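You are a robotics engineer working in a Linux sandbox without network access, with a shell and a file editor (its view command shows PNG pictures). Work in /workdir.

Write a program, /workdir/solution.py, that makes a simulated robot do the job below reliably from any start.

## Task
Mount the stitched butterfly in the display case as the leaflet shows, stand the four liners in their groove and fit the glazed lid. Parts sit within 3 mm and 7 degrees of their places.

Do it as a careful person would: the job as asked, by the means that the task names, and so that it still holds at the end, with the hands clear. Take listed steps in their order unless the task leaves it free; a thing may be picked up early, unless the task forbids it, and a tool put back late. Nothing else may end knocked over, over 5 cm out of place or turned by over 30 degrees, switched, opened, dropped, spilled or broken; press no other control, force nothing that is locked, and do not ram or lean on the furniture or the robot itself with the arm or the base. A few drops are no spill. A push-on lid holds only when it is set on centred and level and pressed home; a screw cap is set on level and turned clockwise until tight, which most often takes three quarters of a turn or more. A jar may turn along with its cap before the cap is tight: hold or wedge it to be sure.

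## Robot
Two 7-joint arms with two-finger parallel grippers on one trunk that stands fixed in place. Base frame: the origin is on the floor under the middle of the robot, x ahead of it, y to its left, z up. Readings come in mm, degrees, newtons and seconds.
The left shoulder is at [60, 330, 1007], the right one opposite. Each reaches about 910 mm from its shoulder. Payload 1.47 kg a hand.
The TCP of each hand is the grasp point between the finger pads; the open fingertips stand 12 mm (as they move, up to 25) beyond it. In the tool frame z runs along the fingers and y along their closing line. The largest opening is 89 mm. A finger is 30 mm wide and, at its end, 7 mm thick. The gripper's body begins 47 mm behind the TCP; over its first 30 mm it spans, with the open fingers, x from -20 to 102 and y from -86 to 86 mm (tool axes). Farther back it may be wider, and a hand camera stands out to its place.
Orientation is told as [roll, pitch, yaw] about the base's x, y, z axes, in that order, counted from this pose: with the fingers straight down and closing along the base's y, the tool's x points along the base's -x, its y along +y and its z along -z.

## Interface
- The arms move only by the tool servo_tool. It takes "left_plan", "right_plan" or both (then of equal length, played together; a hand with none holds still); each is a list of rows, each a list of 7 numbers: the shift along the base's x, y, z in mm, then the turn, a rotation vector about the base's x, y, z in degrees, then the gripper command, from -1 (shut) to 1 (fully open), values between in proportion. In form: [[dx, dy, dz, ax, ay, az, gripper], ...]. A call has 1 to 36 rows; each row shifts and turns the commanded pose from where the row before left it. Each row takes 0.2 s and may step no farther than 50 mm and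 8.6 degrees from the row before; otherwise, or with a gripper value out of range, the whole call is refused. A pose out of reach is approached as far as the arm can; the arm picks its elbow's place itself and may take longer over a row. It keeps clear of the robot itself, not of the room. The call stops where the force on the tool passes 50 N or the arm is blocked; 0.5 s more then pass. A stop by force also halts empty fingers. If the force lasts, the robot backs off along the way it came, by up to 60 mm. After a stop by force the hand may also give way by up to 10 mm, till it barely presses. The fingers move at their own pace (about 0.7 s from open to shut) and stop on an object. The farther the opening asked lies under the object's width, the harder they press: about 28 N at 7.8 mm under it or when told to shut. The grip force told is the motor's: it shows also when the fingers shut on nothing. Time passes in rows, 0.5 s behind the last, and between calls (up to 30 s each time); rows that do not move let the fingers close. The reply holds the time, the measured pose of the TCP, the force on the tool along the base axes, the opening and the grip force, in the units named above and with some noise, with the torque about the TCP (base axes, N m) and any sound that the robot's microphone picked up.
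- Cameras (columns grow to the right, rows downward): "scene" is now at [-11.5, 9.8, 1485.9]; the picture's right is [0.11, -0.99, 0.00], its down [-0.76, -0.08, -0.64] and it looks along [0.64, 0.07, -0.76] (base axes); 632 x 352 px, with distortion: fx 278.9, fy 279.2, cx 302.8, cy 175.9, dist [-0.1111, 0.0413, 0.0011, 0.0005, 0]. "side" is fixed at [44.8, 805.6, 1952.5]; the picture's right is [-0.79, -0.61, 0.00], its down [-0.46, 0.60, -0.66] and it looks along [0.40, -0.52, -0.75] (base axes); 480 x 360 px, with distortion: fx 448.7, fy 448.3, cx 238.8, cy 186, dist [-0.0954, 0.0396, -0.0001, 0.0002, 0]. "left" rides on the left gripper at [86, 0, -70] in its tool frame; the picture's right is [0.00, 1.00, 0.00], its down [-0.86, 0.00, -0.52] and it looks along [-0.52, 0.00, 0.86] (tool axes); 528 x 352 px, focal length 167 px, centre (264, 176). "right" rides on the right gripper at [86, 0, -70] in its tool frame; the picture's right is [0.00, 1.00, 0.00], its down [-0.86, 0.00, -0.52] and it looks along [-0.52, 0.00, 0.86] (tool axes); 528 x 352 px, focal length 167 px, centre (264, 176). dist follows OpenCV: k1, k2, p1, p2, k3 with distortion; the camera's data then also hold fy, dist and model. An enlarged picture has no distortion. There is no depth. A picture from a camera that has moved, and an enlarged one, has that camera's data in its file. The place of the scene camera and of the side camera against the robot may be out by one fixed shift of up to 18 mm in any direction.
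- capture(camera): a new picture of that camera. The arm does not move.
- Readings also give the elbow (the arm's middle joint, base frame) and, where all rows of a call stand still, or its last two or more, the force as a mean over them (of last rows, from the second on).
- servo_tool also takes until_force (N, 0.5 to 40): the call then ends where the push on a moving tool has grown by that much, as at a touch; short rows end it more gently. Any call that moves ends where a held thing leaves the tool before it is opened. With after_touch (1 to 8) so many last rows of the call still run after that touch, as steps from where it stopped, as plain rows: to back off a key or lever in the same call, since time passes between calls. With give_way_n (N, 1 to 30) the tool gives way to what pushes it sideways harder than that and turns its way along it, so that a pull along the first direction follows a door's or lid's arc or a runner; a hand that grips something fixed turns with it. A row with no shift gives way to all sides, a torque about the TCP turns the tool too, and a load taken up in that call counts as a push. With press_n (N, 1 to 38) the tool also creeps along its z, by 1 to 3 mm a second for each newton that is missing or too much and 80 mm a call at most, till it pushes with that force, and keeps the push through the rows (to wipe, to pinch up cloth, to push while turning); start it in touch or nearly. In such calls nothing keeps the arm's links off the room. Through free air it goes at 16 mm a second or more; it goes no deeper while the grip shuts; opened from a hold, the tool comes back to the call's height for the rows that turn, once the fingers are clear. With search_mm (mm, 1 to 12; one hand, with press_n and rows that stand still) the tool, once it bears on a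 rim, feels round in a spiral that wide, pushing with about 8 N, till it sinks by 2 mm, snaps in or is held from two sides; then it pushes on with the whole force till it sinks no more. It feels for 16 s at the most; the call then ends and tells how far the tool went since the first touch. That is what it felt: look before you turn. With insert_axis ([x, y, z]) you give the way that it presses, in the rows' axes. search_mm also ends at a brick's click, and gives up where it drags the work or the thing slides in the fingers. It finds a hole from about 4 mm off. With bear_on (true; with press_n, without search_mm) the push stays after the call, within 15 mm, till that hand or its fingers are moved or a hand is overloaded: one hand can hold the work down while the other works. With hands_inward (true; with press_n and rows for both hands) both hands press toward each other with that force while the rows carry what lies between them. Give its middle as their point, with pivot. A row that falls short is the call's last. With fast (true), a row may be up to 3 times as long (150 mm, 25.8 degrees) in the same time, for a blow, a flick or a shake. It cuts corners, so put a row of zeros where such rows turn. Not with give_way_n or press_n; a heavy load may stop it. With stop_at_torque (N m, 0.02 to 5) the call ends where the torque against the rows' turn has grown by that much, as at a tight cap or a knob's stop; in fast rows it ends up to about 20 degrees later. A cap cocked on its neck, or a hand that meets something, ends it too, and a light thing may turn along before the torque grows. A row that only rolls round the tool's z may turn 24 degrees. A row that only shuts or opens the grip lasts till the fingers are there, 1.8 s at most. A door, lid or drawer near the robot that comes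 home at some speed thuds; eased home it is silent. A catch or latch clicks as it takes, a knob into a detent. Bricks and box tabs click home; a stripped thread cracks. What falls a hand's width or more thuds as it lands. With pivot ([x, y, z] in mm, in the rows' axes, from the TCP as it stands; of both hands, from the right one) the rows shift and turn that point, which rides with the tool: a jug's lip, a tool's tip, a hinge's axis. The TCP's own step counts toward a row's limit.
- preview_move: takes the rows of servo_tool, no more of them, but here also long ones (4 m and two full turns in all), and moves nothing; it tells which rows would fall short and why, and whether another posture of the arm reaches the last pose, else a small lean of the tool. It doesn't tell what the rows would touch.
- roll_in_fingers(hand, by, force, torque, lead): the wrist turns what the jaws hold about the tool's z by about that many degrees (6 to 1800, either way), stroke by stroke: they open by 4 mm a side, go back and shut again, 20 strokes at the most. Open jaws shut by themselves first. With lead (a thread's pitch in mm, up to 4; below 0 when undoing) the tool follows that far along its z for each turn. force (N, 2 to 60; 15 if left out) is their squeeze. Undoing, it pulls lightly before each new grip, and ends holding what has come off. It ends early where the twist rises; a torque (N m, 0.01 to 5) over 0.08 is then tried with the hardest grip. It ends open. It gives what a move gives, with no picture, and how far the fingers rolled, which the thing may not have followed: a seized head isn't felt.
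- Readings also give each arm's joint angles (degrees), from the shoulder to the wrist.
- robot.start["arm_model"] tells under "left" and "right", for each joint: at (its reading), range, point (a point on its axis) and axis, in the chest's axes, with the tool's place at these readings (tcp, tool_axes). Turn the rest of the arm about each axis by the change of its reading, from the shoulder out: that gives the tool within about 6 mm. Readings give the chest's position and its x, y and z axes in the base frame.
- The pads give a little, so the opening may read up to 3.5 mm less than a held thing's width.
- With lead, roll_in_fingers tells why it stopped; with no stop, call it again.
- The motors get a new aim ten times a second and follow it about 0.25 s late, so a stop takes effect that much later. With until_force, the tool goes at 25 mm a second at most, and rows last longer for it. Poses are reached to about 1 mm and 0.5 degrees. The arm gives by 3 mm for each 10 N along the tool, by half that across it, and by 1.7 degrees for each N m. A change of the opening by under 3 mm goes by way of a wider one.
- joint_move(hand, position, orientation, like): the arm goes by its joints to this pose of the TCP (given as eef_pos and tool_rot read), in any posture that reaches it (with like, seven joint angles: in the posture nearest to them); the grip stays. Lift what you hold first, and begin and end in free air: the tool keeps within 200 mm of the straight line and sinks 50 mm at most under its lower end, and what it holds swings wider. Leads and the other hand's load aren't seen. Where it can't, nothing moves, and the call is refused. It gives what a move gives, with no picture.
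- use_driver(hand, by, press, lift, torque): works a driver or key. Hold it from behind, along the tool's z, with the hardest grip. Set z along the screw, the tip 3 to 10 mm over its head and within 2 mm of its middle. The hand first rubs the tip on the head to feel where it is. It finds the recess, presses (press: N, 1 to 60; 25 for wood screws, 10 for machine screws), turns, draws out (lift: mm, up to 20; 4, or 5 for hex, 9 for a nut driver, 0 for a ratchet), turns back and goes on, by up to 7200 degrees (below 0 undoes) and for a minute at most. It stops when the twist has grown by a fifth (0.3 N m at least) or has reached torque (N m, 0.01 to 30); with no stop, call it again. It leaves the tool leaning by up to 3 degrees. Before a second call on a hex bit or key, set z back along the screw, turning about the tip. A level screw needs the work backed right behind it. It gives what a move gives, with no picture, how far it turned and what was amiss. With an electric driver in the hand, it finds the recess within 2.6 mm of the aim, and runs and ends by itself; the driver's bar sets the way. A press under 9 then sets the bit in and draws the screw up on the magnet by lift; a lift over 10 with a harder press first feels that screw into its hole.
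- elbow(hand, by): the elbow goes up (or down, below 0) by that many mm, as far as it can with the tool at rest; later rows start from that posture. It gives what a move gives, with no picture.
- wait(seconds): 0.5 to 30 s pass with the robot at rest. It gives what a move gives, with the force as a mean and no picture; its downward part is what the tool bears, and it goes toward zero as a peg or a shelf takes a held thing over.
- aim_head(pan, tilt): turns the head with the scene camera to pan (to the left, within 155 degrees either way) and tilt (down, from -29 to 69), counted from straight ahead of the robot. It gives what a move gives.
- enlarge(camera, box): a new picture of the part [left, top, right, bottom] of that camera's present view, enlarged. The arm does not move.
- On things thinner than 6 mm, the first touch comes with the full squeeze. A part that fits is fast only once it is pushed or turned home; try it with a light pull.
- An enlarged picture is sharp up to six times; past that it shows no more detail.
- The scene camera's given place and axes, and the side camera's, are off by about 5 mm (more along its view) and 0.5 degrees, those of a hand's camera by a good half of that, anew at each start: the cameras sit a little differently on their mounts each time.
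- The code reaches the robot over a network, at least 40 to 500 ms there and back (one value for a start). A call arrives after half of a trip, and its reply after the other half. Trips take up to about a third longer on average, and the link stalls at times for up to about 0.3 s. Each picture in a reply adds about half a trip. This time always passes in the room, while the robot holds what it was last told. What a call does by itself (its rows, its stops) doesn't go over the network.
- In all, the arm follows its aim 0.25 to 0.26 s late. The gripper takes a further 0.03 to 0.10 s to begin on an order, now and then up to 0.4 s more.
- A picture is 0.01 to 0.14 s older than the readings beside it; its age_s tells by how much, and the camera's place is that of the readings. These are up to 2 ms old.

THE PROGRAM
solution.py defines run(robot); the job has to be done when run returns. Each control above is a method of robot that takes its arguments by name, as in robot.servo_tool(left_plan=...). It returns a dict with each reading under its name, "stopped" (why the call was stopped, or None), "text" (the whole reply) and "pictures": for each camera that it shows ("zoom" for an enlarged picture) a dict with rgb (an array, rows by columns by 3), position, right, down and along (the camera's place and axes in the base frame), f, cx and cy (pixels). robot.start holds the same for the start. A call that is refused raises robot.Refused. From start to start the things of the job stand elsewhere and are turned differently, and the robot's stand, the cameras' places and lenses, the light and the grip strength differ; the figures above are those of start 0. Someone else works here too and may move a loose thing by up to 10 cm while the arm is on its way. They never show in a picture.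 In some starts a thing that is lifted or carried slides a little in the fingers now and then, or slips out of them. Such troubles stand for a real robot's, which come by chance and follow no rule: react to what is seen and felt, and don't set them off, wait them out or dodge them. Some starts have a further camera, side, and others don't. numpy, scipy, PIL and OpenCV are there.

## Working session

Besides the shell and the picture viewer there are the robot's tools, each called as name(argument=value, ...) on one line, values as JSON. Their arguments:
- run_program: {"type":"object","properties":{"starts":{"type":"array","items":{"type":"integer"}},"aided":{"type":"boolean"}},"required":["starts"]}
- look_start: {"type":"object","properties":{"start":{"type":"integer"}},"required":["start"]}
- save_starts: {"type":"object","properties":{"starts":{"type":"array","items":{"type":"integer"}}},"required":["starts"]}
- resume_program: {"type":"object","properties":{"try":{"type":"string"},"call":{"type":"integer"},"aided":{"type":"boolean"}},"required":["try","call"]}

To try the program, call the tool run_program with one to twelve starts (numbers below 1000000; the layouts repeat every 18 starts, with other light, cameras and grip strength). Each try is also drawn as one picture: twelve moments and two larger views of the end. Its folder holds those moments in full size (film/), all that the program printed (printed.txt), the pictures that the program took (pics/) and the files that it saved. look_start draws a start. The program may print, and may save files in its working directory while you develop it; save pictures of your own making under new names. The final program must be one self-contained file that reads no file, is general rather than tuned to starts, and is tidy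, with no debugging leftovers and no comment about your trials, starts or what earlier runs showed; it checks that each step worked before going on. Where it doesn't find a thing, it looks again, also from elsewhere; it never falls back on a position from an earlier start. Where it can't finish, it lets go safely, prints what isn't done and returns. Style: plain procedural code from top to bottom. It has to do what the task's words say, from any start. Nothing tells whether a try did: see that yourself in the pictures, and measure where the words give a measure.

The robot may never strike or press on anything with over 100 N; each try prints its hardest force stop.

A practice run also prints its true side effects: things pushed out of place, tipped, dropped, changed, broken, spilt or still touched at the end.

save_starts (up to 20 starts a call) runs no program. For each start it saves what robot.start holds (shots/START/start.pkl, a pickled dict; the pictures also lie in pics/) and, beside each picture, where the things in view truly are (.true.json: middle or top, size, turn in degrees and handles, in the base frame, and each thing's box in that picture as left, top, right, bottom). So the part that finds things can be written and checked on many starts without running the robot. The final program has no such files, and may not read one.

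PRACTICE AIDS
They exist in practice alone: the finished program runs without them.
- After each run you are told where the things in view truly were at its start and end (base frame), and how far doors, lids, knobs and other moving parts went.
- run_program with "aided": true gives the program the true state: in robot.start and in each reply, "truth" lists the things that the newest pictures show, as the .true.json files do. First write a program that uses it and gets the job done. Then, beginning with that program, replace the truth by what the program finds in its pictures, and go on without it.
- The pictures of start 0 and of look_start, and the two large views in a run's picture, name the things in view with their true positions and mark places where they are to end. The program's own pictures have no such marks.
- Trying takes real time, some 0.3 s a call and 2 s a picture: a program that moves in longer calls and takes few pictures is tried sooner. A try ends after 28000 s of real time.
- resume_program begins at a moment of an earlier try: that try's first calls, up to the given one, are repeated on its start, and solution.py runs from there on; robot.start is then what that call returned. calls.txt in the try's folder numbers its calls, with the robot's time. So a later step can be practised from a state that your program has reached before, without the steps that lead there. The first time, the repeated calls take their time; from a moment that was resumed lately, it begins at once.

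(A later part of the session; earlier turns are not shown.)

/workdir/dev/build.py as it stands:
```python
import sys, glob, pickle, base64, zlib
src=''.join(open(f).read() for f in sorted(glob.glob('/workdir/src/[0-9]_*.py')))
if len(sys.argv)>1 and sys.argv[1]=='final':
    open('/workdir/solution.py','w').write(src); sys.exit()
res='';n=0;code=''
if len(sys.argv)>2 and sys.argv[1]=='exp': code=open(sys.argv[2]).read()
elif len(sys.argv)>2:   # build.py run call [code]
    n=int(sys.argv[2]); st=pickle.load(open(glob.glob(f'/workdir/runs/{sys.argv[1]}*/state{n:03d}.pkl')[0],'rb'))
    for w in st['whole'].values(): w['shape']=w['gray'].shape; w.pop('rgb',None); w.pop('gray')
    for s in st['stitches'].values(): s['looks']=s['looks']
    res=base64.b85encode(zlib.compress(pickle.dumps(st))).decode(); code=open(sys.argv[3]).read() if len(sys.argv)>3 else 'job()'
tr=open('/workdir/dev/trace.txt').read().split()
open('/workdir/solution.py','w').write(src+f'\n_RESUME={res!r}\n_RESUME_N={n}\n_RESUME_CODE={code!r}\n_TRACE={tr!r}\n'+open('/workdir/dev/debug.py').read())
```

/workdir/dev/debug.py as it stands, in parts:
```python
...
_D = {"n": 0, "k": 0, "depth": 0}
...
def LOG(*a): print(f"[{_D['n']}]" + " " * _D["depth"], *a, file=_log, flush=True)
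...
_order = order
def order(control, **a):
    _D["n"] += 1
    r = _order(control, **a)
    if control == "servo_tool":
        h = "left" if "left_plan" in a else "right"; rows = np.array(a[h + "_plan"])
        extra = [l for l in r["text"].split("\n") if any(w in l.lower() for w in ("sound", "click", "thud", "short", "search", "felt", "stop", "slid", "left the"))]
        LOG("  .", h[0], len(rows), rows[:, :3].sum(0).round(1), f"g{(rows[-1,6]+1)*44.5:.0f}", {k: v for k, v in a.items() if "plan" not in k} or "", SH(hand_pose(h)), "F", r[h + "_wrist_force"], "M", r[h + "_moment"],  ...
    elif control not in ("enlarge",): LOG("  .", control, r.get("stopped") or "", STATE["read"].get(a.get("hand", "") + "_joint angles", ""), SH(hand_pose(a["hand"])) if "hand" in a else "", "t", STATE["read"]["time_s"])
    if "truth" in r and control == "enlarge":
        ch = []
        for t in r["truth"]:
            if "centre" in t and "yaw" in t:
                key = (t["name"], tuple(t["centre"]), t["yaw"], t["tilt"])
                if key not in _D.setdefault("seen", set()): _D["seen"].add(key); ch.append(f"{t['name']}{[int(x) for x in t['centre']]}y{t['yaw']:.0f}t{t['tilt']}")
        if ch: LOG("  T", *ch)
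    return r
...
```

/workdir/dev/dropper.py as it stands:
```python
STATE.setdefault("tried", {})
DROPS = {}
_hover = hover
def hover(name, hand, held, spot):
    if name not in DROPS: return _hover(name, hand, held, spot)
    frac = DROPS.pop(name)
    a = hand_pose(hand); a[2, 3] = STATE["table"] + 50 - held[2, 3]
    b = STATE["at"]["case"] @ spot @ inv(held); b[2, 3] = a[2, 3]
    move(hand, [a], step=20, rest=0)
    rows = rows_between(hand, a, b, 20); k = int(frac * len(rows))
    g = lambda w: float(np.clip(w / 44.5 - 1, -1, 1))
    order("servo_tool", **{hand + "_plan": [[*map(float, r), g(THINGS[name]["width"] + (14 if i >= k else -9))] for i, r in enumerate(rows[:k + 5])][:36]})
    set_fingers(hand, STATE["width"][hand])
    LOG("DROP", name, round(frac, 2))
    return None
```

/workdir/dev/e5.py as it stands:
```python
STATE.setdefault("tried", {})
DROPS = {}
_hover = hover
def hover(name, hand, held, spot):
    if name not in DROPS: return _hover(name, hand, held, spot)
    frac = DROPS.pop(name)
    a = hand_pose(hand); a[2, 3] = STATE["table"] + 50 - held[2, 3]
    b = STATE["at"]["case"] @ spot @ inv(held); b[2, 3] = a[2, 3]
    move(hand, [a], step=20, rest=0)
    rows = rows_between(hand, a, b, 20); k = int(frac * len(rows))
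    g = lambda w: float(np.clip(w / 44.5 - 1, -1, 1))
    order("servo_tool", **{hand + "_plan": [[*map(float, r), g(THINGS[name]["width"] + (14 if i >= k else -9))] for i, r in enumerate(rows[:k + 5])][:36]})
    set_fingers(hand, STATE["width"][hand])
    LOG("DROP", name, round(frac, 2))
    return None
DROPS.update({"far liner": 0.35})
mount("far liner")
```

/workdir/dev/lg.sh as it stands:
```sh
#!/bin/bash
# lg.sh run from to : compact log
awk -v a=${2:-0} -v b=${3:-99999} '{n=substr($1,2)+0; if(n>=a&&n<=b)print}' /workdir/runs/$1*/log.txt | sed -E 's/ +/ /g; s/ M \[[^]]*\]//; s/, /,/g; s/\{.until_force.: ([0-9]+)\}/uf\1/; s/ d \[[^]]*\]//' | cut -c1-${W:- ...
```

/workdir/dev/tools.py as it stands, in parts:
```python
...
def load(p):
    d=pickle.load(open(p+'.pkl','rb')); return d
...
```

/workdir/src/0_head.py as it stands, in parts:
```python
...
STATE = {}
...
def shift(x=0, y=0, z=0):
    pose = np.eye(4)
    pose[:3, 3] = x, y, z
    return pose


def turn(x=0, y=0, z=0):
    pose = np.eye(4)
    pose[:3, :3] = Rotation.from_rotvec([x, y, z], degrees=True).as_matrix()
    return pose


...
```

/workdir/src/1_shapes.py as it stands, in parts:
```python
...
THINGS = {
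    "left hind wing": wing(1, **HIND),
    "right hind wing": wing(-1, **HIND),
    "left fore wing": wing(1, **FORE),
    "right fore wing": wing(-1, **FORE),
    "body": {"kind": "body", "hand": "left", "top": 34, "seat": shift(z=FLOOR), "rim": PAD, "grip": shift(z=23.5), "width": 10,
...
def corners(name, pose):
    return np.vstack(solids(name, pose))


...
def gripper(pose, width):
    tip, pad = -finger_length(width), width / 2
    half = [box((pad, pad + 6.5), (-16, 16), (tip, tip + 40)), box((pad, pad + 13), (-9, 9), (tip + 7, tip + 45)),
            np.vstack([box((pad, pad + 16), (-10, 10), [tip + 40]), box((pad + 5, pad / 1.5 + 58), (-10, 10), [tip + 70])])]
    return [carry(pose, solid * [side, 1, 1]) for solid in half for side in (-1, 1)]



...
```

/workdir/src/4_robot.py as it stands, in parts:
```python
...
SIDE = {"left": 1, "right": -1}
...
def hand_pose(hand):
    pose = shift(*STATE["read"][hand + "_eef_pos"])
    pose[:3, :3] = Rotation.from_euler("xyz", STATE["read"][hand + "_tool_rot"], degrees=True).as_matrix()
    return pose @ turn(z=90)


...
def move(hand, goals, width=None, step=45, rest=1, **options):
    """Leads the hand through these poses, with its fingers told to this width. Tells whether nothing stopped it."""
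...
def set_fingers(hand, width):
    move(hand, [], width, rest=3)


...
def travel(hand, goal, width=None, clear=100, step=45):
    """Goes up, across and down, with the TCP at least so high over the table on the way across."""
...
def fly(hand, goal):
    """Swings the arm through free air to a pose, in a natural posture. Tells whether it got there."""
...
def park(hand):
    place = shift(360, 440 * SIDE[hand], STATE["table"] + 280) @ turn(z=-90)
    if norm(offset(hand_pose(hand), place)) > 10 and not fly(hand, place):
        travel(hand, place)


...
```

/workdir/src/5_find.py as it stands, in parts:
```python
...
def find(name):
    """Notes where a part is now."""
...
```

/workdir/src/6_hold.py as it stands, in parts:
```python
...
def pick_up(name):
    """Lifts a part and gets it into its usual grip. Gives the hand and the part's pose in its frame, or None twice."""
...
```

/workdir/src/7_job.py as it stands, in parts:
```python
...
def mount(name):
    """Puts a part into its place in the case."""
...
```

```bash
cd /workdir/dev; W=260 ./lg.sh 017_start45 66 120 | cut -c1-260
```

```text
[67] . l 1 [0. 0. 0.] g89 (360.0,440.0,1019.9|-90.1,0.1) F [-0.1,0.2,-0.2] w 88.8 0.0 J [-21,-31,1,136,0,74,-20]
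[67] > mount far liner
[67] > find_large block right [ 458.1 -288.51 739.9 ]
[68] . r 6 [ 17.4 151.8 -102.3] g89 (378.5,-288.6,917.0|-90.4,17.9) F [0.1,0.1,0.6] w 88.9 0.1 J [-7,-42,18,165,15,38,-2]
[69] T display case[560,-70,756]y-88t0 hind wing[449,141,755]y-91t0 fore wing[612,134,753]y3t0 hind wing[452,273,755]y-91t0 fore wing[544,256,759]y-91t0 butterfly body[454,207,763]y-91t0 long liner[511,-287,763]y-88t0 long liner[475,-288,763]y-88t0 short liner
[69] fit block [69] (457.3,-289.5,739.9|-88.7,0.0) share 1.00
[69] < find_large (457.3,-289.5,739.9|-88.7,0.0) 
[69] > pick_up far liner
[69] > take_hold far liner right (0.0,0.0,52.7|90.0,0.0) 6 True
[70] . r 16 [132.8 0.3 -99.9] g19 (510.5,-287.9,817.7|1.3,0.2) F [-0.3,0.5,0.1] w 19.2 0.1 J [2,10,3,131,0,38,-85]
[71] T wool pressing mat[790,-470,746]y-90t0
[71] fit farliner [71] (511.6,-286.9,744.4|-88.6,0.1) share 0.88
[72] . r 3 [ 1.3 1. -4.6] g19 (512.2,-286.6,813.1|1.3,0.2) F [-0.1,-0.3,-0.7] w 19.2 0.1 J [2,11,3,131,0,37,-85]
[73] . r 6 [ -0.5 -0.3 -16. ] g19 uf5 (511.6,-287.5,797.3|1.7,0.1) F [-0.2,-0.6,0.1] w 19.2 0.1 J [2,13,2,131,-1,35,-85]
[74] . r 3 [0. 0. 0.] g0 (511.6,-287.4,797.5|1.7,0.1) F [0.6,1.0,0.2] w 6.0 27.2 J [2,13,2,131,-1,35,-85]
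[74] < take_hold True 
[75] . r 5 [ 0. 0. 14.] g0 (511.3,-287.3,810.8|1.7,0.1) F [-0.4,-0.1,-0.9] w 6.0 26.8 J [2,11,3,131,-1,37,-85]
[75] < pick_up [right,(0.0,0.5,-53.1|-90.0,0.0)] 
[75] > insert far liner right (0.0,0.5,-53.1|-90.0,0.0)
[75] > gauge far liner right (0.0,0.5,-53.1|-90.0,0.0) (0.0,75.0,32.0|0.0,0.0)
[76] . r 2 [ 0. 0. 32.2] g0 (510.7,-288.3,843.4|1.7,0.1) F [-0.6,0.1,0.3] w 6.0 27.7 J [2,7,3,130,0,42,-85]
[77] . r 9 [ 86.1 152. 0. ] g20 (598.8,-136.3,843.6|2.2,0.3) F [0.0,-0.3,-1.2] w 20.1 0.1 J [13,27,7,101,-4,51,-69]
[78] . r 3 [0. 0. 0.] g0 (598.3,-136.3,843.1|2.2,0.4) F [1.5,0.2,-1.0] w 0.1 22.7 J [13,27,7,101,-4,51,-69]
[78] DROP far liner 0.35
[78] < gauge None 
[78] < insert False 
[79] . r 2 [ 0. 0. 20.] g0 (597.8,-135.9,863.2|2.2,0.3) F [-0.6,0.2,0.7] w 0.1 22.2 J [12,25,8,100,-4,54,-69]
[79] > set_down far liner right (0.0,0.5,-53.1|-90.0,0.0)
[80] . r 1 [0. 0. 0.] g0 (598.0,-135.8,863.0|2.2,0.4) F [0.8,0.1,-0.1] w 0.1 22.8 J [13,25,8,100,-4,54,-69]
[81] . r 3 [0. 0. 0.] g8 (598.0,-135.8,862.9|2.2,0.4) F [-0.3,-0.3,0.7] w 7.7 0.1 J [13,25,8,100,-4,54,-69]
[82] . r 6 [ 0. 0. 45.] g8 (597.5,-135.5,908.0|2.2,0.3) F [-0.1,0.0,0.3] w 7.7 0.2 J [12,22,8,97,-3,60,-69]
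[82] > find_large case right [560.47 -70.46 739.9 ]
[83] . r 15 [-116.4 65.5 9.5] g89 (482.1,-69.4,918.1|-90.3,18.1) F [0.0,-0.1,-0.1] w 88.5 0.0 J [25,0,8,131,-17,35,47]
[84] T long liner[553,-228,777]y-88t13 butterfly leaflet[830,-35,873]y-90t0 embroidery hoop[704,238,744]y-20t0
[84] fit case [84] (560.1,-70.0,739.9|-88.6,0.0) share 0.98
[84] < find_large (560.1,-70.0,739.9|-88.6,0.0) 
[84] > find_loose_liner far liner
[85] . r 4 [ 6.4 -106.3 -32.6] g89 (487.9,-174.9,884.5|-89.8,19.7) F [0.2,0.9,0.4] w 88.5 0.1 J [19,-5,1,144,-17,23,35]
[87] . r 3 [76.8 -0.8 20.2] g89 (565.0,-174.8,905.1|-90.2,4.1) F [0.5,-0.2,-0.8] w 88.5 0.1 J [18,11,0,113,-1,50,18]
[89] . r 10 [ 6. -10.7 -0.4] g89 (570.6,-187.9,905.6|-20.0,4.1) F [-0.4,-0.2,0.0] w 88.5 0.1 J [8,13,6,111,2,52,-56]
[90] < find_loose_liner (552.8,-223.7,758.9|91.5,13.0) 
[90] > pick_up far liner
[90] > plan_pick far liner
[90] < plan_pick [right,[[(0.0,0.0,52.7|90.0,0.0),6]]] 
[90] > take_hold far liner right (0.0,0.0,52.7|90.0,0.0) 6 False
[91] . r 23 [-16.5 -60. -41.7] g19 (555.2,-246.7,864.2|-178.7,13.1) F [0.0,-0.5,-0.2] w 18.9 0.1 J [15,13,-10,118,20,49,79]
[92] . r 6 [ -1.4 5.6 -29.6] g19 (553.7,-241.4,834.4|-178.6,13.1) F [0.5,0.7,-0.4] w 18.9 0.1 J [15,16,-9,120,22,45,78]
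[93] . r 8 [ -0.3 5.9 -24.1] g19 uf5 (554.0,-235.6,809.8|-178.5,12.6) F [0.0,-0.1,-0.4] w 18.9 0.1 J [15,19,-9,120,23,41,77]
[94] . r 3 [0. 0. 0.] g0 (553.9,-235.7,809.8|-178.0,12.6) F [0.0,-0.1,0.0] w 5.9 27.2 J [15,19,-9,120,23,42,77]
[94] < take_hold True 
[95] . r 5 [ 0.2 -3. 13.7] g0 (554.4,-238.9,823.9|-178.0,12.6) F [-1.2,-0.6,0.5] w 5.9 26.8 J [15,17,-9,120,22,44,77]
[96] . r 4 [ 0. 0. 50.] g0 (553.7,-239.0,874.1|-178.0,12.6) F [-0.5,-0.8,-0.2] w 5.9 27.6 J [15,12,-10,118,19,50,81]
[96] < pick_up [right,(0.0,-0.3,-52.3|-90.0,0.0)] 
[96] > insert far liner right (0.0,-0.3,-52.3|-90.0,0.0)
[96] > gauge far liner right (0.0,-0.3,-52.3|-90.0,0.0) (0.0,75.0,32.0|0.0,0.0)
[96] > hover far liner right (0.0,-0.3,-52.3|-90.0,0.0) (0.0,75.0,32.0|0.0,0.0)
[97] . r 27 [ 81.4 171.1 -41.9] g0 (636.2,-68.9,831.5|1.2,0.1) F [0.9,0.2,0.4] w 5.9 27.0 J [12,40,16,83,-12,58,-59]
[98] . r 1 [0. 0. 0.] g0 (636.1,-68.9,831.3|1.2,0.1) F [0.3,0.6,0.3] w 5.9 27.4 J [12,40,16,83,-12,58,-59]
[99] T long liner[636,-69,797]y91t0
[99] fit case [99] (560.1,-69.7,739.9|-88.6,0.0) share 0.91
[99] < hover (0.0,-0.3,-52.3|-90.0,0.0) [ 0. -0.28 -52.28 0. 0. -90. ]
[100] . r 3 [-1. 1.2 0.9] g0 (635.2,-67.5,832.6|1.6,0.1) F [0.8,-0.9,-0.7] w 5.9 27.3 J [12,40,16,83,-12,58,-60]
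[101] . r 10 [ 0. 0. -20.] g0 uf8 (636.4,-67.3,824.5|1.6,0.1) F [0.6,0.3,0.2] w 5.9 27.2 J [12,41,16,83,-12,57,-60] stopped in row 8 (right hand): TOUCH
[102] . r 1 [0. 0. 0.] g0 (635.1,-67.1,825.1|1.6,0.1) F [-0.1,-0.1,0.1] w 5.9 28.1 J [12,41,16,83,-12,57,-60]
[103] T long liner[635,-67,791]y92t1
[104] fit case [104] (559.8,-69.9,739.9|-88.6,0.0) share 0.91
[105] . r 1 [0. 0. 3.] g0 (635.2,-67.2,826.9|1.6,0.1) F [-0.9,-0.5,-0.3] w 5.9 27.1 J [12,41,16,83,-12,57,-59]
[105] < gauge (0.7,-0.3,-53.2|-90.3,0.1) [ 0.73 -0.28 -53.2 0.08 -0.08 -90.29]
[106] . r 4 [-10.9 -0.9 0.2] g0 (624.8,-68.4,827.8|1.6,0.1) F [-0.1,-0.1,0.3] w 5.9 27.4 J [12,39,16,86,-12,56,-59]
[107] . r 3 [-0.5 0.3 -0.7] g0 (624.3,-68.5,827.5|1.6,0.1) F [-0.7,0.3,-0.3] w 5.9 27.3 J [12,39,16,86,-12,56,-59]
[108] . r 7 [ 0. 0. -14.] g0 uf5 (624.2,-67.5,812.8|1.6,0.4) F [-0.4,0.8,-0.1] w 5.9 27.2 J [12,40,16,87,-12,54,-59]
[109] . r 5 [ 2.3 -0.5 -2.7] g0 (627.0,-68.1,810.0|1.6,0.1) F [-0.3,0.6,-0.5] w 5.9 27.7 J [12,40,16,86,-12,54,-59]
[110] . r 11 [ 0. 0. -16.4] g0 uf20 (627.1,-68.1,797.5|1.7,0.1) F [-3.3,-1.2,5.9] w 5.9 27.2 J [12,42,15,87,-13,52,-59]
[110] < insert True 
[111] . r 3 [0. 0. 0.] g11 (626.9,-68.2,797.6|1.6,0.2) F [0.5,-0.4,0.4] w 10.9 0.1 J [12,41,15,87,-13,52,-59]
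[112] . r 5 [ 0. 0. 35.] g11 (626.5,-68.4,829.0|1.6,0.4) F [0.4,0.1,-0.6] w 10.9 0.1 J [12,39,16,85,-12,56,-59]
[112] > press_home far liner right
[112] > feel right (626.5,-68.3,781.4|1.6,0.0) 15 9
[113] . r 2 [ -0. 0.1 -12. ] g0 (626.3,-68.8,816.8|1.6,0.1) F [-0.6,-0.3,-0.5] w 0.1 23.4 J [12,40,16,86,-12,55,-59]
[114] . r 15 [ 0.2 0.5 -27.3] g0 uf15 (627.9,-67.6,806.2|1.6,0.2) F [0.1,-0.2,1.5] w 0.1 22.0 J [12,41,16,86,-13,53,-59] stopped in row 12 (right hand): TOUCH
[114] < feel 0.50 
[115] . r 3 [ 0. 0. 35.] g0 (626.5,-68.4,839.7|1.6,0.2) F [0.4,-0.4,-0.6] w 0.1 23.2 J [12,38,16,86,-12,57,-59]
[115] < press_home True 
[115] > is_seated far liner right
[116] T long liner[626,-68,763]y92t0
[116] fit farliner [116] (627.4,-68.3,744.4|-88.5,0.0) share 1.00
[117] fit case [117] (560.3,-70.0,739.9|-88.7,0.0) share 0.90
[117] < is_seated True [-0.09 0.38 0. 0. 0. 0.11]
```

```bash
cd /workdir/dev; cat >> dropper.py <<'EOF'
def lay(name, x, y, rx, ry, yaw, up=10):
    if name not in STATE["home"]: find(name)
    hand, held = pick_up(name)
    if held is None: return
    pose = shift(x, y, 0) @ turn(z=yaw - 90) @ turn(rx, ry)
    pose = shift(z=STATE["table"] + up - min(corners(name, pose)[:, 2].min(), np.vstack(gripper(pose @ inv(held), THINGS[name]["width"] + 25))[:, 2].min())) @ pose
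    travel(hand, pose @ inv(held), clear=120, step=30)
    set_fingers(hand, THINGS[name]["width"] + 25)
    move(hand, [hand_pose(hand) @ shift(z=60)], step=20)
    STATE["at"][name] = pose; STATE["tried"][name] = []
    LOG("DROP", name)
    find(name)
EOF
(cat dropper.py; cat <<'EOF'
lay("far liner", 690, -220, 35, 0, 10)
mount("far liner")
EOF
) > e5.py; python3 build.py 015_start45 66 e5.py
```

```text
(no output)
```

resume_program(try="015_start45", call=66, aided=true)

```text
start 45: the program ran to its end; ended at 301 s after 85 calls; force stops 0; side effects: none; picture: runs/018_start45/film.png
truly, at the start (base frame, mm): display case middle [625.0, -63.0, 756.0], turned -88.0 degrees; hind wing middle [449.0, 141.0, 755.0], turned -91.0 degrees; fore wing middle [612.0, 134.0, 753.0], turned 3.0 degrees; hind wing middle [452.0, 273.0, 755.0], turned -91.0 degrees; fore wing middle [544.0, 256.0, 759.0], turned -91.0 degrees; butterfly body middle [454.0, 207.0, 763.0], turned -91.0 degrees; long liner middle [510.0, -35.0, 763.0], turned -89.0 degrees; long liner middle [474.0, -36.0, 763.0], turned -89.0 degrees; short liner middle [438.0, -36.0, 763.0], turned -89.0 degrees; short liner middle [402.0, -37.0, 763.0], turned -89.0 degrees; glazed lid middle [467.0, -296.0, 754.0], turned -93.0 degrees; wing board middle [497.0, 206.0, 747.0], turned -91.0 degrees; liner block middle [456.0, -36.0, 747.0], turned -89.0 degrees; embroidery hoop middle [704.0, 238.0, 744.0], turned -20.0 degrees; lint roller middle [660.0, 460.0, 766.0], turned -85.0 degrees
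truly, at the end (base frame, mm): display case middle [560.0, -70.0, 756.0], turned -88.0 degrees; hind wing middle [449.0, 141.0, 755.0], turned -91.0 degrees; fore wing middle [612.0, 134.0, 753.0], turned 3.0 degrees; hind wing middle [452.0, 273.0, 755.0], turned -91.0 degrees; fore wing middle [544.0, 256.0, 759.0], turned -91.0 degrees; butterfly body middle [454.0, 207.0, 763.0], turned -91.0 degrees; long liner middle [627.0, -69.0, 763.0], turned 92.0 degrees; long liner middle [472.0, -288.0, 764.0], turned -88.0 degrees; short liner middle [439.0, -291.0, 763.0], turned -89.0 degrees; short liner middle [403.0, -290.0, 763.0], turned -89.0 degrees; glazed lid middle [467.0, -517.0, 754.0], turned -94.0 degrees; butterfly leaflet middle [830.0, -35.0, 873.0], turned -90.0 degrees; liner block middle [457.0, -289.0, 747.0], turned -88.0 degrees; wing board middle [497.0, 206.0, 747.0], turned -91.0 degrees; embroidery hoop middle [704.0, 238.0, 744.0], turned -20.0 degrees; embroidery hoop middle [873.0, 252.0, 744.0], turned 40.0 degrees
calls 151 real 363 sim 300.6 mounted 1
```

```bash
cd /workdir/dev; W=260 ./lg.sh 018_start45 76 130 | cut -c1-260
```

```text
[76] . r 12 [148.4 61.7 -16.5] g0 (660.3,-224.7,795.4|10.1,35.1) F [-0.1,0.5,2.9] w 6.0 26.9 J [10,30,-2,125,-9,-10,-80]
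[77] . r 3 [0. 0. 0.] g31 (660.6,-224.8,793.2|10.1,35.2) F [0.5,0.1,-0.2] w 31.0 0.1 J [10,30,-2,125,-9,-11,-80]
[78] . r 4 [-34.1 -5.8 49. ] g31 (626.1,-231.9,843.9|10.1,35.2) F [-0.2,-0.7,0.2] w 31.0 0.1 J [9,18,-1,133,-11,-7,-80]
[78] DROP far liner
[78] > find_loose_liner far liner
[79] . r 3 [ 0. 0. 66.] g31 (625.3,-231.5,908.9|10.0,34.9) F [-0.1,-0.3,0.0] w 31.0 0.1 J [0,9,8,132,-7,3,-83]
[80] . joint_move [-21.5,-31.4,1.2,137.0,0.5,74.2,-20.8] (359.7,-440.2,1020.3|-89.9,0.2) t 145.6
[81] . r 8 [ 197.6 202.8 -134.8] g89 (558.6,-236.1,885.6|-90.0,19.8) F [0.5,0.0,0.1] w 88.9 0.1 J [-13,3,23,135,-11,22,20]
[82] T long liner[671,-222,751]y-83t89 butterfly leaflet[830,-35,873]y-90t0
[83] . r 3 [74.8 -1.3 19.1] g89 (632.7,-238.5,904.7|-89.9,4.1) F [0.2,0.0,0.2] w 88.9 0.0 J [-10,22,22,100,-11,55,16]
[85] . r 10 [ 7.1 -8.7 -0. ] g89 (639.1,-247.1,904.2|-20.0,3.9) F [0.1,0.2,0.9] w 88.9 0.0 J [-23,28,36,96,-15,59,-52]
[86] . elbow [-11.7,25.6,22.1,96.1,-6.9,58.3,-58.2] (640.2,-247.8,903.6|-20.0,3.9) t 154.7
[87] < find_loose_liner (652.8,-224.6,753.1|92.3,89.9) 
[87] > mount far liner
[87] > pick_up far liner
[87] > plan_pick far liner
[87] < plan_pick [right,[[(38.5,20.2,18.5|-90.0,90.0),37.00],[(0.0,0.0,52.7|-90.0,0.0),6]]] 
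[87] > take_hold far liner right (38.5,20.2,18.5|-90.0,90.0) 37.00 False
[88] . r 7 [ 26. 68.8 -78.3] g50 (664.5,-178.5,825.2|6.3,3.9) F [-0.4,-0.9,-1.2] w 49.7 0.1 J [-1,40,22,85,-21,58,-68]
[89] . r 6 [ 1.9 -2.6 -29.8] g50 (667.3,-181.2,796.2|6.3,4.4) F [0.5,-0.3,0.6] w 49.7 0.0 J [0,43,20,85,-22,55,-68]
[90] . r 8 [ -0.6 -1.7 -25.8] g50 uf5 (667.0,-183.1,769.5|6.8,3.9) F [0.5,0.4,-0.9] w 49.7 0.0 J [0,46,20,86,-23,52,-68]
[91] . r 3 [0. 0. 0.] g28 (667.1,-181.9,769.6|6.8,3.9) F [0.5,-0.2,0.8] w 36.7 23.5 J [0,45,20,86,-23,51,-68]
[91] < take_hold True 
[92] . r 5 [-0.2 0.9 14. ] g28 (667.0,-181.6,784.2|6.8,3.9) F [0.7,0.1,0.3] w 36.7 23.1 J [0,44,20,86,-23,53,-68]
[93] . r 4 [ 0. 0. 50.] g28 (666.4,-181.5,833.7|6.8,3.9) F [1.2,-0.3,-0.4] w 36.7 23.4 J [-1,40,22,84,-20,59,-70]
[94] . r 1 [0. 0. 0.] g28 (666.5,-181.5,834.4|6.8,3.9) F [0.9,0.6,-0.3] w 36.7 23.6 J [-1,40,22,84,-20,59,-70]
[94] > hand_over far liner right (-18.5,-39.5,-19.4|90.0,90.0) (0.0,0.0,52.7|-90.0,0.0) 6
[95] . l 3 [0. 0. 0.] g19 (360.0,439.9,1019.9|-90.1,0.1) F [0.6,-0.7,-0.1] w 18.7 0.1 J [-21,-31,1,136,0,74,-20]
[96] . r 3 [ 0. 0. 75.7] g28 (665.8,-181.4,909.4|6.8,3.9) F [-1.0,0.0,0.1] w 36.7 23.7 J [-1,35,23,79,-18,69,-72]
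[97] > set_down far liner right (-18.5,-39.5,-19.4|90.0,90.0)
[98] . r 1 [0. 0. 0.] g28 (666.2,-181.5,909.6|6.8,3.9) F [0.3,1.1,0.0] w 36.7 23.8 J [-1,35,23,79,-18,68,-72]
[99] . r 15 [-155.8 -67.3 -97.3] g28 (510.8,-249.0,812.3|1.1,0.3) F [0.3,0.2,0.0] w 36.7 24.1 J [-14,12,24,130,-8,37,-74]
[100] . r 13 [ 0. 0. -52.] g28 uf4 (511.1,-248.9,780.0|1.1,0.2) F [-0.7,-0.1,-0.5] w 36.7 23.1 J [-13,17,23,131,-12,32,-71] stopped in row 10 (right hand): TOUCH
[101] . r 3 [0. 0. 0.] g45 (511.3,-248.9,780.1|1.1,0.3) F [1.0,-0.3,-0.1] w 45.1 0.2 J [-13,17,23,131,-12,32,-71]
[102] . r 6 [ 0. 0. 45.] g45 (511.1,-248.7,825.7|1.1,0.3) F [-0.2,0.8,-0.2] w 45.1 0.1 J [-14,11,25,130,-7,39,-75]
[102] < pick_up [None,None] 
[102] > find_loose_liner far liner
[103] . r 16 [-86.1 -39.3 59.8] g89 (426.0,-288.2,885.3|-89.9,19.9) F [0.5,0.2,0.8] w 88.4 0.0 J [-19,-27,31,161,25,24,-10]
[104] T long liner[512,-288,757]y-89t90 long liner[472,-288,764]y-88t11
[105] . r 4 [75.2 0.2 19.4] g89 (501.2,-287.4,904.5|-90.2,3.8) F [-0.1,-0.1,0.1] w 88.4 0.1 J [-32,-3,37,132,3,47,3]
[107] . r 10 [ 6.3 -10.3 0.2] g89 (508.1,-297.7,904.8|-19.6,4.0) F [0.8,0.1,-1.0] w 88.4 0.0 J [-29,0,32,128,5,50,-71]
[108] < find_loose_liner (531.4,-288.1,758.6|90.9,91.0) 
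[108] > pick_up far liner
[108] > plan_pick far liner
[108] < plan_pick [right,[[(41.5,-22.5,18.5|-90.0,90.0),37.00],[(0.0,0.0,52.7|-90.0,0.0),6]]] 
[108] > take_hold far liner right (41.5,-22.5,18.5|-90.0,90.0) 37.00 False
[109] . r 6 [ 2.8 50.7 -69. ] g50 (509.9,-246.9,836.4|0.9,1.1) F [0.6,0.4,0.9] w 49.3 0.0 J [-28,10,38,130,-10,40,-72]
[110] . r 6 [ 1.5 -0.1 -30.6] g50 (512.0,-246.4,805.6|0.8,1.1) F [0.2,-0.2,-0.3] w 49.3 0.0 J [-26,15,36,131,-15,36,-69]
[111] . r 8 [ -0.1 -0.5 -24.8] g50 uf5 (512.5,-247.6,780.6|0.9,1.0) F [0.9,0.7,-0.6] w 49.3 0.1 J [-24,19,33,131,-20,33,-66]
[112] . r 3 [0. 0. 0.] g28 (512.3,-247.5,780.8|0.9,0.9) F [0.1,-0.1,0.2] w 36.7 27.3 J [-24,19,33,131,-19,33,-66]
[112] < take_hold True 
[113] . r 5 [-0.2 0. 14. ] g28 (511.5,-247.5,795.6|0.9,1.0) F [-0.5,0.5,0.9] w 36.7 27.4 J [-25,17,35,131,-17,35,-67]
[114] . r 4 [ 0. 0. 50.] g28 (510.8,-247.6,844.1|0.8,0.9) F [0.8,-0.4,-0.3] w 36.7 27.4 J [-27,9,38,130,-9,41,-73]
[115] . r 1 [0. 0. 0.] g28 (511.2,-247.3,844.3|0.9,1.0) F [-0.3,-1.0,-0.3] w 36.7 27.3 J [-27,9,38,129,-9,41,-73]
[115] > hand_over far liner right (18.5,-40.9,-22.5|90.0,90.0) (0.0,0.0,52.7|-90.0,0.0) 6
[116] . l 3 [0. 0. 0.] g19 (360.0,439.9,1019.9|-90.1,0.1) F [0.6,0.8,0.4] w 18.7 0.1 J [-21,-31,1,136,0,74,-20]
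[117] . r 3 [ 0. 0. 65.5] g28 (510.4,-247.7,909.4|0.9,0.9) F [-0.6,-0.5,0.0] w 36.7 27.5 J [-28,1,39,125,-1,52,-79]
[118] . joint_move [-18.8,15.1,43.4,119.7,51.3,39.3,-18.0] (535.8,-22.6,932.5|-88.4,45.3) t 250.3
[119] . r 1 [0. 0. 0.] g28 (536.2,-22.6,931.5|-88.3,45.2) F [0.1,-0.5,-1.0] w 36.7 27.5 J [-18,15,43,119,51,39,-18]
[120] . joint_move [45.3,-3.8,-27.5,127.7,54.6,51.2,-18.3] (491.2,66.5,987.0|-91.8,45.0) t 253.2
[121] . l 6 [ 2.2 -28. -28.7] g19 (492.8,39.3,957.5|-91.7,45.1) F [-0.1,-0.6,0.6] w 18.7 0.0 J [46,1,-25,127,60,47,-22]
[122] T long liner[496,-6,912]y180t44 embroidery hoop[704,238,744]y-20t0
[123] fit farliner [122,123] (498.2,-18.5,899.2|-1.1,44.3) share 0.81
[124] . l 3 [ 2.3 -4.4 -3.4] g19 (495.6,35.3,954.8|-91.0,44.2) F [0.2,0.0,-0.5] w 18.7 0.1 J [46,2,-25,125,59,48,-20]
[125] . l 8 [ 0.5 -17.1 -17.9] g19 uf5 (495.8,18.1,936.5|-91.1,44.2) F [0.4,0.4,0.0] w 18.7 0.1 J [47,5,-23,125,63,46,-22]
[126] . l 3 [0. 0. 0.] g0 (495.7,18.1,936.7|-91.3,44.2) F [0.6,0.1,0.2] w 6.2 26.8 J [47,5,-23,125,63,46,-22]
[127] . r 3 [0. 0. 0.] g47 (536.4,-22.6,931.7|-88.0,45.3) F [-0.6,-0.4,0.5] w 46.8 0.0 J [-18,15,43,119,51,39,-18]
[128] . r 9 [ -4.5 -63.8 63.3] g47 (531.7,-86.2,995.0|-88.4,45.2) F [-0.7,0.1,0.0] w 46.8 0.0 J [-26,3,39,119,52,55,-18]
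[129] . joint_move [-21.7,-31.4,1.1,137.0,0.8,74.2,-21.2] (359.9,-440.3,1020.1|-89.8,0.2) t 266.1
[129] < hand_over (0.0,0.4,-52.5|90.0,0.0) 
[130] . joint_move [-21.4,-31.3,1.1,136.9,0.5,74.3,-20.6] (360.2,439.8,1020.4|-90.0,0.1) t 268.4
[130] < pick_up [left,(0.0,0.4,-52.5|90.0,0.0)] 
[130] > insert far liner left (0.0,0.4,-52.5|90.0,0.0)
[130] > gauge far liner left (0.0,0.4,-52.5|90.0,0.0) (0.0,75.0,32.0|0.0,0.0)
[130] > hover far liner left (0.0,0.4,-52.5|90.0,0.0) (0.0,75.0,32.0|0.0,0.0)
```

```bash
cd /workdir/dev; grep -n -i "refus" ../runs/018_start45/calls.txt ../runs/018_start45/printed.txt | head; sed -n 95,99p ../runs/018_start45/calls.txt; python3 - <<'EOF'
import pickle,glob
f=glob.glob('/workdir/shots/*/start.pkl')[0]; s=pickle.load(open(f,'rb'))
for h in ('left','right'):
    m=s['arm_model'][h]
    print(h, m if not isinstance(m,dict) else {k:(v if k!='joints' else '') for k,v in m.items()})
    for j in m.get('joints',[]): print(j)
EOF
W=260 ./lg.sh 018_start45 131 160 | grep -v " \. " | cut -c1-200
```

```text
95 194.8 s servo_tool
96 196.0 s servo_tool
97 197.0 s servo_tool
98 200.6 s servo_tool
99 203.2 s servo_tool
left {'at': [39.16, -16.5, -14.76, 122.56, -4.33, 73.47, -153.8], 'range': [[-175.0, 175.0], [-116.0, 118.0], [-175.0, 175.0], [-3.0, 181.0], [-175.0, 175.0], [-95.0, 178.0], [-175.0, 175.0]], 'point': [[60.0, 330.0, 0.0], [60.0, 330.0, 0.0], [-4.5, 382.6, 280.9], [41.6, 362.2, 295.4], [358.5, 212.7, 272.0], [358.5, 212.7, 272.0], [426.7, 179.1, 175.0]], 'axis': [[0.0, 0.0, -1.0], [0.6315, 0.7754, 0.0], [0.2203, -0.1794, -0.9588], [0.4212, 0.9041, -0.0724], [-0.8601, 0.4234, 0.2844], [0.4417, 0.8972, 0.0], [0.0, 0.0, 1.0]], 'slides': [False, False, False, False, False, False, False], 'tcp': [426.7, 179.1, 25.2], 'tool_axes': [[-1.0, 0.0002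, 0.0], [0.0002, 1.0, 0.0], [0.0, 0.0, -1.0]]}
right {'at': [79.66, -32.32, -48.67, 126.84, -24.34, 77.05, -138.4], 'range': [[-175.0, 175.0], [-116.0, 118.0], [-175.0, 175.0], [-3.0, 181.0], [-175.0, 175.0], [-95.0, 178.0], [-175.0, 175.0]], 'point': [[60.0, -330.0, 0.0], [60.0, -330.0, 0.0], [31.9, -484.1, 247.6], [75.9, -462.4, 266.1], [358.6, -254.2, 258.2], [358.6, -254.2, 258.2], [415.5, -203.7, 161.3]], 'axis': [[0.0, 0.0, 1.0], [-0.9838, 0.1795, 0.0], [-0.096, -0.526, 0.845], [-0.5358, 0.7428, 0.4015], [0.7289, 0.6469, -0.224], [-0.6638, 0.7479, -0.0002], [0.0003, 0.0, -1.0]], 'slides': [False, False, False, False, False, False, False], 'tcp': [415.5, -203.7, 11.5], 'tool_axes': [[-1.0, 0.0002, -0.0003], [0.0002, 1.0, 0.0], [0.0003, 0.0, -1.0]]}
[133] T long liner[636,-64,799]y92t1 embroidery hoop[873,252,744]y40t0
[133] fit case [133] (560.0,-71.4,739.9|-87.7,0.0) share 0.99
[133] < hover (0.0,0.4,-52.5|90.0,0.0) [ 0. 0.4 -52.48 0. -0. 90. ]
[137] T long liner[635,-67,791]y92t1
[138] fit case [138] (559.9,-70.9,739.9|-87.7,0.0) share 0.98
[139] < gauge (-0.7,-0.5,-52.6|90.7,0.1) [ -0.73 -0.5 -52.6 0.16 -0. 90.7 ]
[144] < insert True 
[146] > press_home far liner left
[146] > feel left (626.6,-68.3,781.4|-178.6,0.0) 15 9
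[148] < feel 0.50 
[149] < press_home True 
[149] > is_seated far liner left
[150] T long liner[627,-69,763]y92t0
[150] fit farliner [150] (627.1,-68.2,744.4|-87.7,0.0) share 0.80
[151] fit case [151] (560.8,-71.4,739.9|-87.7,0.0) share 0.97
[151] < is_seated True [-0.56 -0.33 0. 0. 0. 0.08]
```

```bash
cd /workdir/dev; python3 - <<'EOF'
s=open('debug.py').read()
s=s.replace('''    _D["n"] += 1
    r = _order(control, **a)
''','''    try: r = _order(control, **a)
    except STATE["robot"].Refused as e: LOG("  REFUSED", control, a.get("hand"), np.round(a.get("position", 0)), np.round(a.get("orientation", 0)), str(e)[:200]); raise
    _D["n"] += 1
''')
open('debug.py','w').write(s)
EOF
cat > e6.py <<'EOF'
c = shift(STATE["edge"] + 130, 0, STATE["table"] + 180)
for h in SIDE: park(h); set_fingers(h, 20)
def P(h, half, roll, back): return c @ turn(x=-SIDE[h] * half) @ turn(z=roll - 90) @ shift(z=25 + back)
for half in (45, 90):
    for roll in (0, 90, 135, 160, 180, 200, 225, 270):
        LOG("==", half, roll)
        a = fly("right", P("right", half, roll, 10))
        b = fly("left", P("left", half, roll, 80))
        if a and b:
            move("left", [P("left", half, roll, 14)], step=15)
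            move("left", [P("left", half, roll, 80)], step=25)
        for h in SIDE: park(h)
EOF
python3 build.py 015_start45 66 e6.py
```

```text
(no output)
```

resume_program(try="015_start45", call=66)

```text
start 45: the program ran to its end; ended at 384 s after 99 calls; force stops 0; side effects: none; picture: runs/019_start45/film.png
truly, at the start (base frame, mm): display case middle [625.0, -63.0, 756.0], turned -88.0 degrees; hind wing middle [449.0, 141.0, 755.0], turned -91.0 degrees; fore wing middle [612.0, 134.0, 753.0], turned 3.0 degrees; hind wing middle [452.0, 273.0, 755.0], turned -91.0 degrees; fore wing middle [544.0, 256.0, 759.0], turned -91.0 degrees; butterfly body middle [454.0, 207.0, 763.0], turned -91.0 degrees; long liner middle [510.0, -35.0, 763.0], turned -89.0 degrees; long liner middle [474.0, -36.0, 763.0], turned -89.0 degrees; short liner middle [438.0, -36.0, 763.0], turned -89.0 degrees; short liner middle [402.0, -37.0, 763.0], turned -89.0 degrees; glazed lid middle [467.0, -296.0, 754.0], turned -93.0 degrees; wing board middle [497.0, 206.0, 747.0], turned -91.0 degrees; liner block middle [456.0, -36.0, 747.0], turned -89.0 degrees; embroidery hoop middle [704.0, 238.0, 744.0], turned -20.0 degrees; lint roller middle [660.0, 460.0, 766.0], turned -85.0 degrees
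truly, at the end (base frame, mm): display case middle [560.0, -70.0, 756.0], turned -88.0 degrees; hind wing middle [449.0, 141.0, 755.0], turned -91.0 degrees; fore wing middle [612.0, 134.0, 753.0], turned 3.0 degrees; hind wing middle [452.0, 273.0, 755.0], turned -91.0 degrees; fore wing middle [544.0, 256.0, 759.0], turned -91.0 degrees; butterfly body middle [454.0, 207.0, 763.0], turned -91.0 degrees; long liner middle [511.0, -287.0, 763.0], turned -88.0 degrees; long liner middle [475.0, -288.0, 763.0], turned -88.0 degrees; short liner middle [439.0, -291.0, 763.0], turned -89.0 degrees; short liner middle [403.0, -290.0, 763.0], turned -89.0 degrees; glazed lid middle [467.0, -517.0, 754.0], turned -94.0 degrees; liner block middle [457.0, -289.0, 747.0], turned -88.0 degrees; wing board middle [497.0, 206.0, 747.0], turned -91.0 degrees; lint roller middle [660.0, 460.0, 766.0], turned -85.0 degrees
solution.py:1514: UserWarning: Gimbal lock detected. Setting third angle to zero since it is not possible to uniquely determine all angles.
  exec(_RESUME_CODE, globals())
calls 165 real 356 sim 383.9 mounted 0
```

```bash
cd /workdir/dev; W=330 ./lg.sh 019_start45 66 200 | grep -v "(3[56][0-9].[0-9],-\?4[34]" | sed -E 's/F \[[^]]*\] w [0-9.]+ [0-9.]+//' | cut -c1-300
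```

```text
[69] == 45 0
[70] . joint_move [-18.7,6.9,42.4,124.6,55.6,45.5,-16.0] (495.9,-24.4,944.4|-90.2,44.9) t 128.7
[71] . joint_move [37.5,-1.6,-22.3,123.9,53.0,57.4,-15.0] (496.0,73.6,993.7|-90.1,44.8) t 130.7
[72] . l 6 [ 0. -46. -46.2] g20 (495.9,28.8,948.8|-90.1,45.0)  J [39,5,-18,124,60,51,-19]
[73] . l 4 [ 0.1 45.4 45.3] g20 (496.6,73.0,993.9|-89.9,45.1)  J [36,-1,-21,124,53,57,-15]
[75] == 45 90
[76] . joint_move [-56.8,36.2,86.5,128.9,9.8,28.6,-75.4] (496.3,-24.8,944.5|-0.2,45.0) t 140.7
[77] . joint_move [-4.0,-1.6,18.7,124.0,54.5,58.2,74.2] (496.1,73.6,993.7|0.2,45.1) t 143.3
[78] . l 6 [ -0.1 -46. -46.2] g20 (496.3,28.3,948.2|0.1,45.2)  J [0,5,22,124,58,48,72]
[79] . l 4 [-0.3 45.9 45.9] g20 (494.5,74.3,994.3|-0.4,44.7)  J [-3,-1,18,124,53,58,74]
[81] == 45 135
[82] . joint_move [-55.0,85.4,97.8,123.7,-63.5,52.3,-71.6] (495.8,-24.3,945.1|45.1,44.9) t 155.8
[83] . joint_move [-83.6,-40.4,79.3,121.0,82.7,93.2,107.6] (495.9,73.7,993.3|44.7,45.1) t 159.2
[84] . l 6 [ 0.1 -46.1 -45.8] g20 (496.5,30.3,950.4|45.2,45.0)  J [-82,-42,86,122,89,86,107]
[85] . l 4 [-0.5 43.9 43.7] g20 (495.3,72.5,991.8|45.2,44.9)  J [-82,-40,79,121,82,92,107]
[87] == 45 160
[88] . joint_move [25.7,31.5,-17.7,95.0,-117.0,-63.7,-3.9] (496.3,-25.1,945.0|70.1,45.0) t 173.3
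[89] . joint_move [15.4,26.0,-10.7,93.4,-124.8,-68.0,-39.6] (495.6,73.9,994.3|69.9,45.3) t 176.8
[90] . l 6 [ 0.4 -46.3 -46.8] g20 (496.8,28.2,947.4|70.4,44.7)  J [18,30,-8,94,-121,-60,-40]
[91] . l 4 [-0.8 46. 46.7] g20 (495.5,73.9,993.8|69.9,44.8)  J [15,26,-10,93,-125,-67,-39]
[93] == 45 180
[94] . joint_move [26.3,31.4,-18.3,95.4,-116.4,-63.7,-24.2] (495.6,-24.6,944.5|90.0,45.1) t 191.1
[95] . joint_move [18.2,26.2,-14.2,93.3,-123.8,-68.9,-19.7] (495.6,73.7,994.6|90.0,44.9) t 194.8
[96] . l 6 [ 0.4 -46.1 -47.1] g20 (497.1,29.7,947.5|90.1,44.9)  J [20,30,-11,94,-120,-62,-21]
[97] . l 4 [-1.1 44.5 46.6] g20 (495.3,72.3,993.8|89.8,44.9)  J [18,26,-13,93,-123,-68,-20]
[99] == 45 200
[100] . joint_move [19.2,30.7,-8.8,94.7,-121.2,-60.5,-41.4] (496.2,-24.4,944.4|109.9,44.9) t 209.0
[101] . joint_move [21.9,26.5,-19.2,93.9,-121.5,-70.1,-1.1] (496.0,74.4,994.5|110.3,45.1) t 213.1
[102] . l 6 [ 0. -46.8 -47. ] g20 (496.7,29.2,947.7|109.9,45.1)  J [24,31,-16,95,-117,-63,-3]
[103] . l 4 [-0.7 45. 46.4] g20 (495.2,72.6,994.2|109.8,45.1)  J [21,26,-18,93,-121,-70,-1]
[105] == 45 225
[106] . joint_move [-83.7,-47.2,86.7,122.1,92.4,90.1,107.7] (496.1,-24.7,944.4|134.7,45.1) t 226.7
[107] . joint_move [-59.8,91.6,108.0,123.2,-61.7,64.9,-72.2] (496.4,74.6,994.1|135.1,45.3) t 230.2
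[108] . l 6 [ -0.4 -47. -46.6] g20 (496.7,28.8,949.9|135.2,44.8)  J [-54,91,100,123,-67,57,-69]
[109] . l 4 [-0.7 45.4 44.2] g20 (494.3,73.6,991.7|134.8,44.8)  J [-59,91,107,123,-61,64,-72]
[111] == 45 270
[112] . joint_move [64.8,7.4,-44.4,123.5,64.2,53.3,69.4] (496.5,-25.1,945.0|179.9,44.8) t 242.8
[113] . joint_move [-71.7,42.7,98.2,128.2,-1.5,38.9,-67.5] (495.9,74.3,993.9|180.0,45.2) t 246.2
[114] . l 6 [ 0.1 -46.7 -46.4] g20 (495.8,28.0,948.2|-179.8,44.7)  J [-58,41,88,128,-1,29,-66]
[115] . l 4 [ 0.2 46.2 45.9] g20 (496.2,74.0,994.1|179.8,45.2)  J [-71,43,98,127,-1,39,-67]
[117] == 90 0
[118] . joint_move [-29.2,31.3,39.3,126.3,85.8,70.4,-61.7] (496.5,-35.4,920.0|-89.9,90.0) t 257.3
[119] . joint_move [-40.0,31.3,40.0,127.3,76.6,75.1,-59.7] (496.4,105.2,919.6|-90.2,90.0) t 259.6
[120] . l 6 [ -0.4 -66.2 0.3] g20 (494.6,38.7,920.8|-89.8,90.1)  J [-33,32,43,127,84,68,-61]
[121] . l 4 [ 1.4 66.3 -0.9] g20 (496.6,105.8,919.4|-90.1,90.0)  J [-39,31,39,127,76,75,-59]
[123] == 90 90
[124] . joint_move [-64.2,88.8,80.2,133.4,14.2,21.8,-111.6] (496.3,-35.5,920.6|-0.2,89.9) t 270.8
[125] . joint_move [-46.4,34.2,47.3,127.7,74.0,70.8,31.1] (496.2,104.8,920.0|-0.1,90.0) t 273.0
[126] . l 6 [ -0.2 -65.8 -0.1] g20 (496.0,39.3,920.1|-0.2,89.9)  J [-39,36,50,126,81,64,29]
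[127] . l 4 [ 0. 65.7 -0.2] g20 (495.6,105.2,919.8|-0.0,89.9)  J [-45,33,46,127,74,71,31]
[129] == 90 135
[130] . joint_move [-67.4,108.3,79.3,132.2,-30.8,24.6,-123.8] (496.4,-34.6,920.4|44.7,90.0) t 285.4
[131] . joint_move [-31.9,28.2,31.1,127.5,79.9,79.4,74.5] (495.7,104.7,919.6|45.1,90.1) t 288.1
[132] . l 6 [ 0.3 -65.7 0.3] g20 (497.1,39.5,920.0|45.1,90.0)  J [-25,29,34,126,87,73,73]
[133] . l 4 [-1.1 65.5 -0.1] g20 (495.3,104.9,920.0|45.1,90.0)  J [-31,27,30,127,80,79,74]
[135] == 90 160
[136] . joint_move [-10.6,26.0,18.9,126.6,91.9,79.6,138.0] (495.8,-35.0,920.1|69.8,89.9) t 302.8
[137] . joint_move [-10.7,24.9,8.1,127.0,85.3,88.7,98.6] (495.5,105.1,920.1|69.9,90.0) t 306.0
[138] . l 6 [ 0.5 -66.1 -0.2] g20 (496.8,39.3,919.5|70.1,90.0)  J [-5,25,12,126,92,82,98]
[139] . l 4 [-0.8 65.7 0.4] g20 (496.0,104.6,920.9|70.1,90.0)  J [-10,24,8,127,85,88,98]
[141] == 90 180
[142] . joint_move [-9.3,26.1,17.5,126.2,91.9,80.3,117.9] (496.7,-34.9,919.7|90.3,90.0) t 319.9
[143] . joint_move [-8.9,24.8,6.2,127.0,85.9,89.3,118.5] (496.2,105.3,919.8|90.1,90.1) t 323.4
[144] . l 6 [ -0.2 -66.3 0.1] g20 (496.1,38.6,919.7|90.1,90.0)  J [-3,25,10,126,93,83,118]
[145] . l 4 [-0.1 66.4 0.2] g20 (495.5,104.5,920.1|89.9,89.9)  J [-9,24,6,127,85,89,118]
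[147] == 90 200
[148] . joint_move [-8.3,25.7,16.4,126.5,92.5,80.5,98.1] (496.5,-34.7,920.2|110.0,89.8) t 336.7
[149] . joint_move [-4.5,24.5,1.6,127.1,86.9,90.7,138.3] (496.2,104.6,919.9|109.9,89.8) t 340.6
[150] . l 6 [ -0.2 -65.6 0. ] g20 (495.6,39.7,920.0|110.0,90.2)  J [0,25,6,126,94,85,138]
[151] . l 4 [ 0.4 65.3 -0.1] g20 (495.7,104.7,920.1|110.1,90.2)  J [-5,24,2,127,86,90,138]
[153] == 90 225
[154] . joint_move [-27.2,30.4,37.3,126.4,86.6,71.4,73.4] (495.6,-34.4,919.7|134.9,89.9) t 353.5
[155] . joint_move [-79.0,107.9,79.4,133.0,-26.7,35.3,-127.0] (496.5,105.2,920.1|135.1,90.1) t 357.4
[156] . l 6 [ -0.5 -66.2 -0.2] g20 (496.0,38.3,919.9|134.9,89.6)  J [-67,103,79,132,-20,23,-130]
[157] . l 4 [ 0. 66.7 0. ] g20 (495.3,106.1,919.5|135.1,90.1)  J [-78,103,79,133,-19,33,-132]
[159] == 90 270
[160] . joint_move [-60.0,71.7,77.5,130.2,46.3,31.0,45.8] (496.4,-35.0,920.2|-179.6,89.9) t 370.6
[161] . joint_move [-74.7,85.3,78.7,133.8,14.0,32.7,-111.6] (496.0,104.8,919.7|-179.9,90.1) t 374.2
[162] . l 6 [ 0. -65.8 0.2] g20 (496.2,38.9,919.6|-179.9,90.1)  J [-64,88,80,133,14,22,-112]
[163] . l 4 [-0.2 66.1 0.3] g20 (495.1,105.7,920.0|-179.9,90.0)  J [-75,85,78,134,13,32,-110]
```

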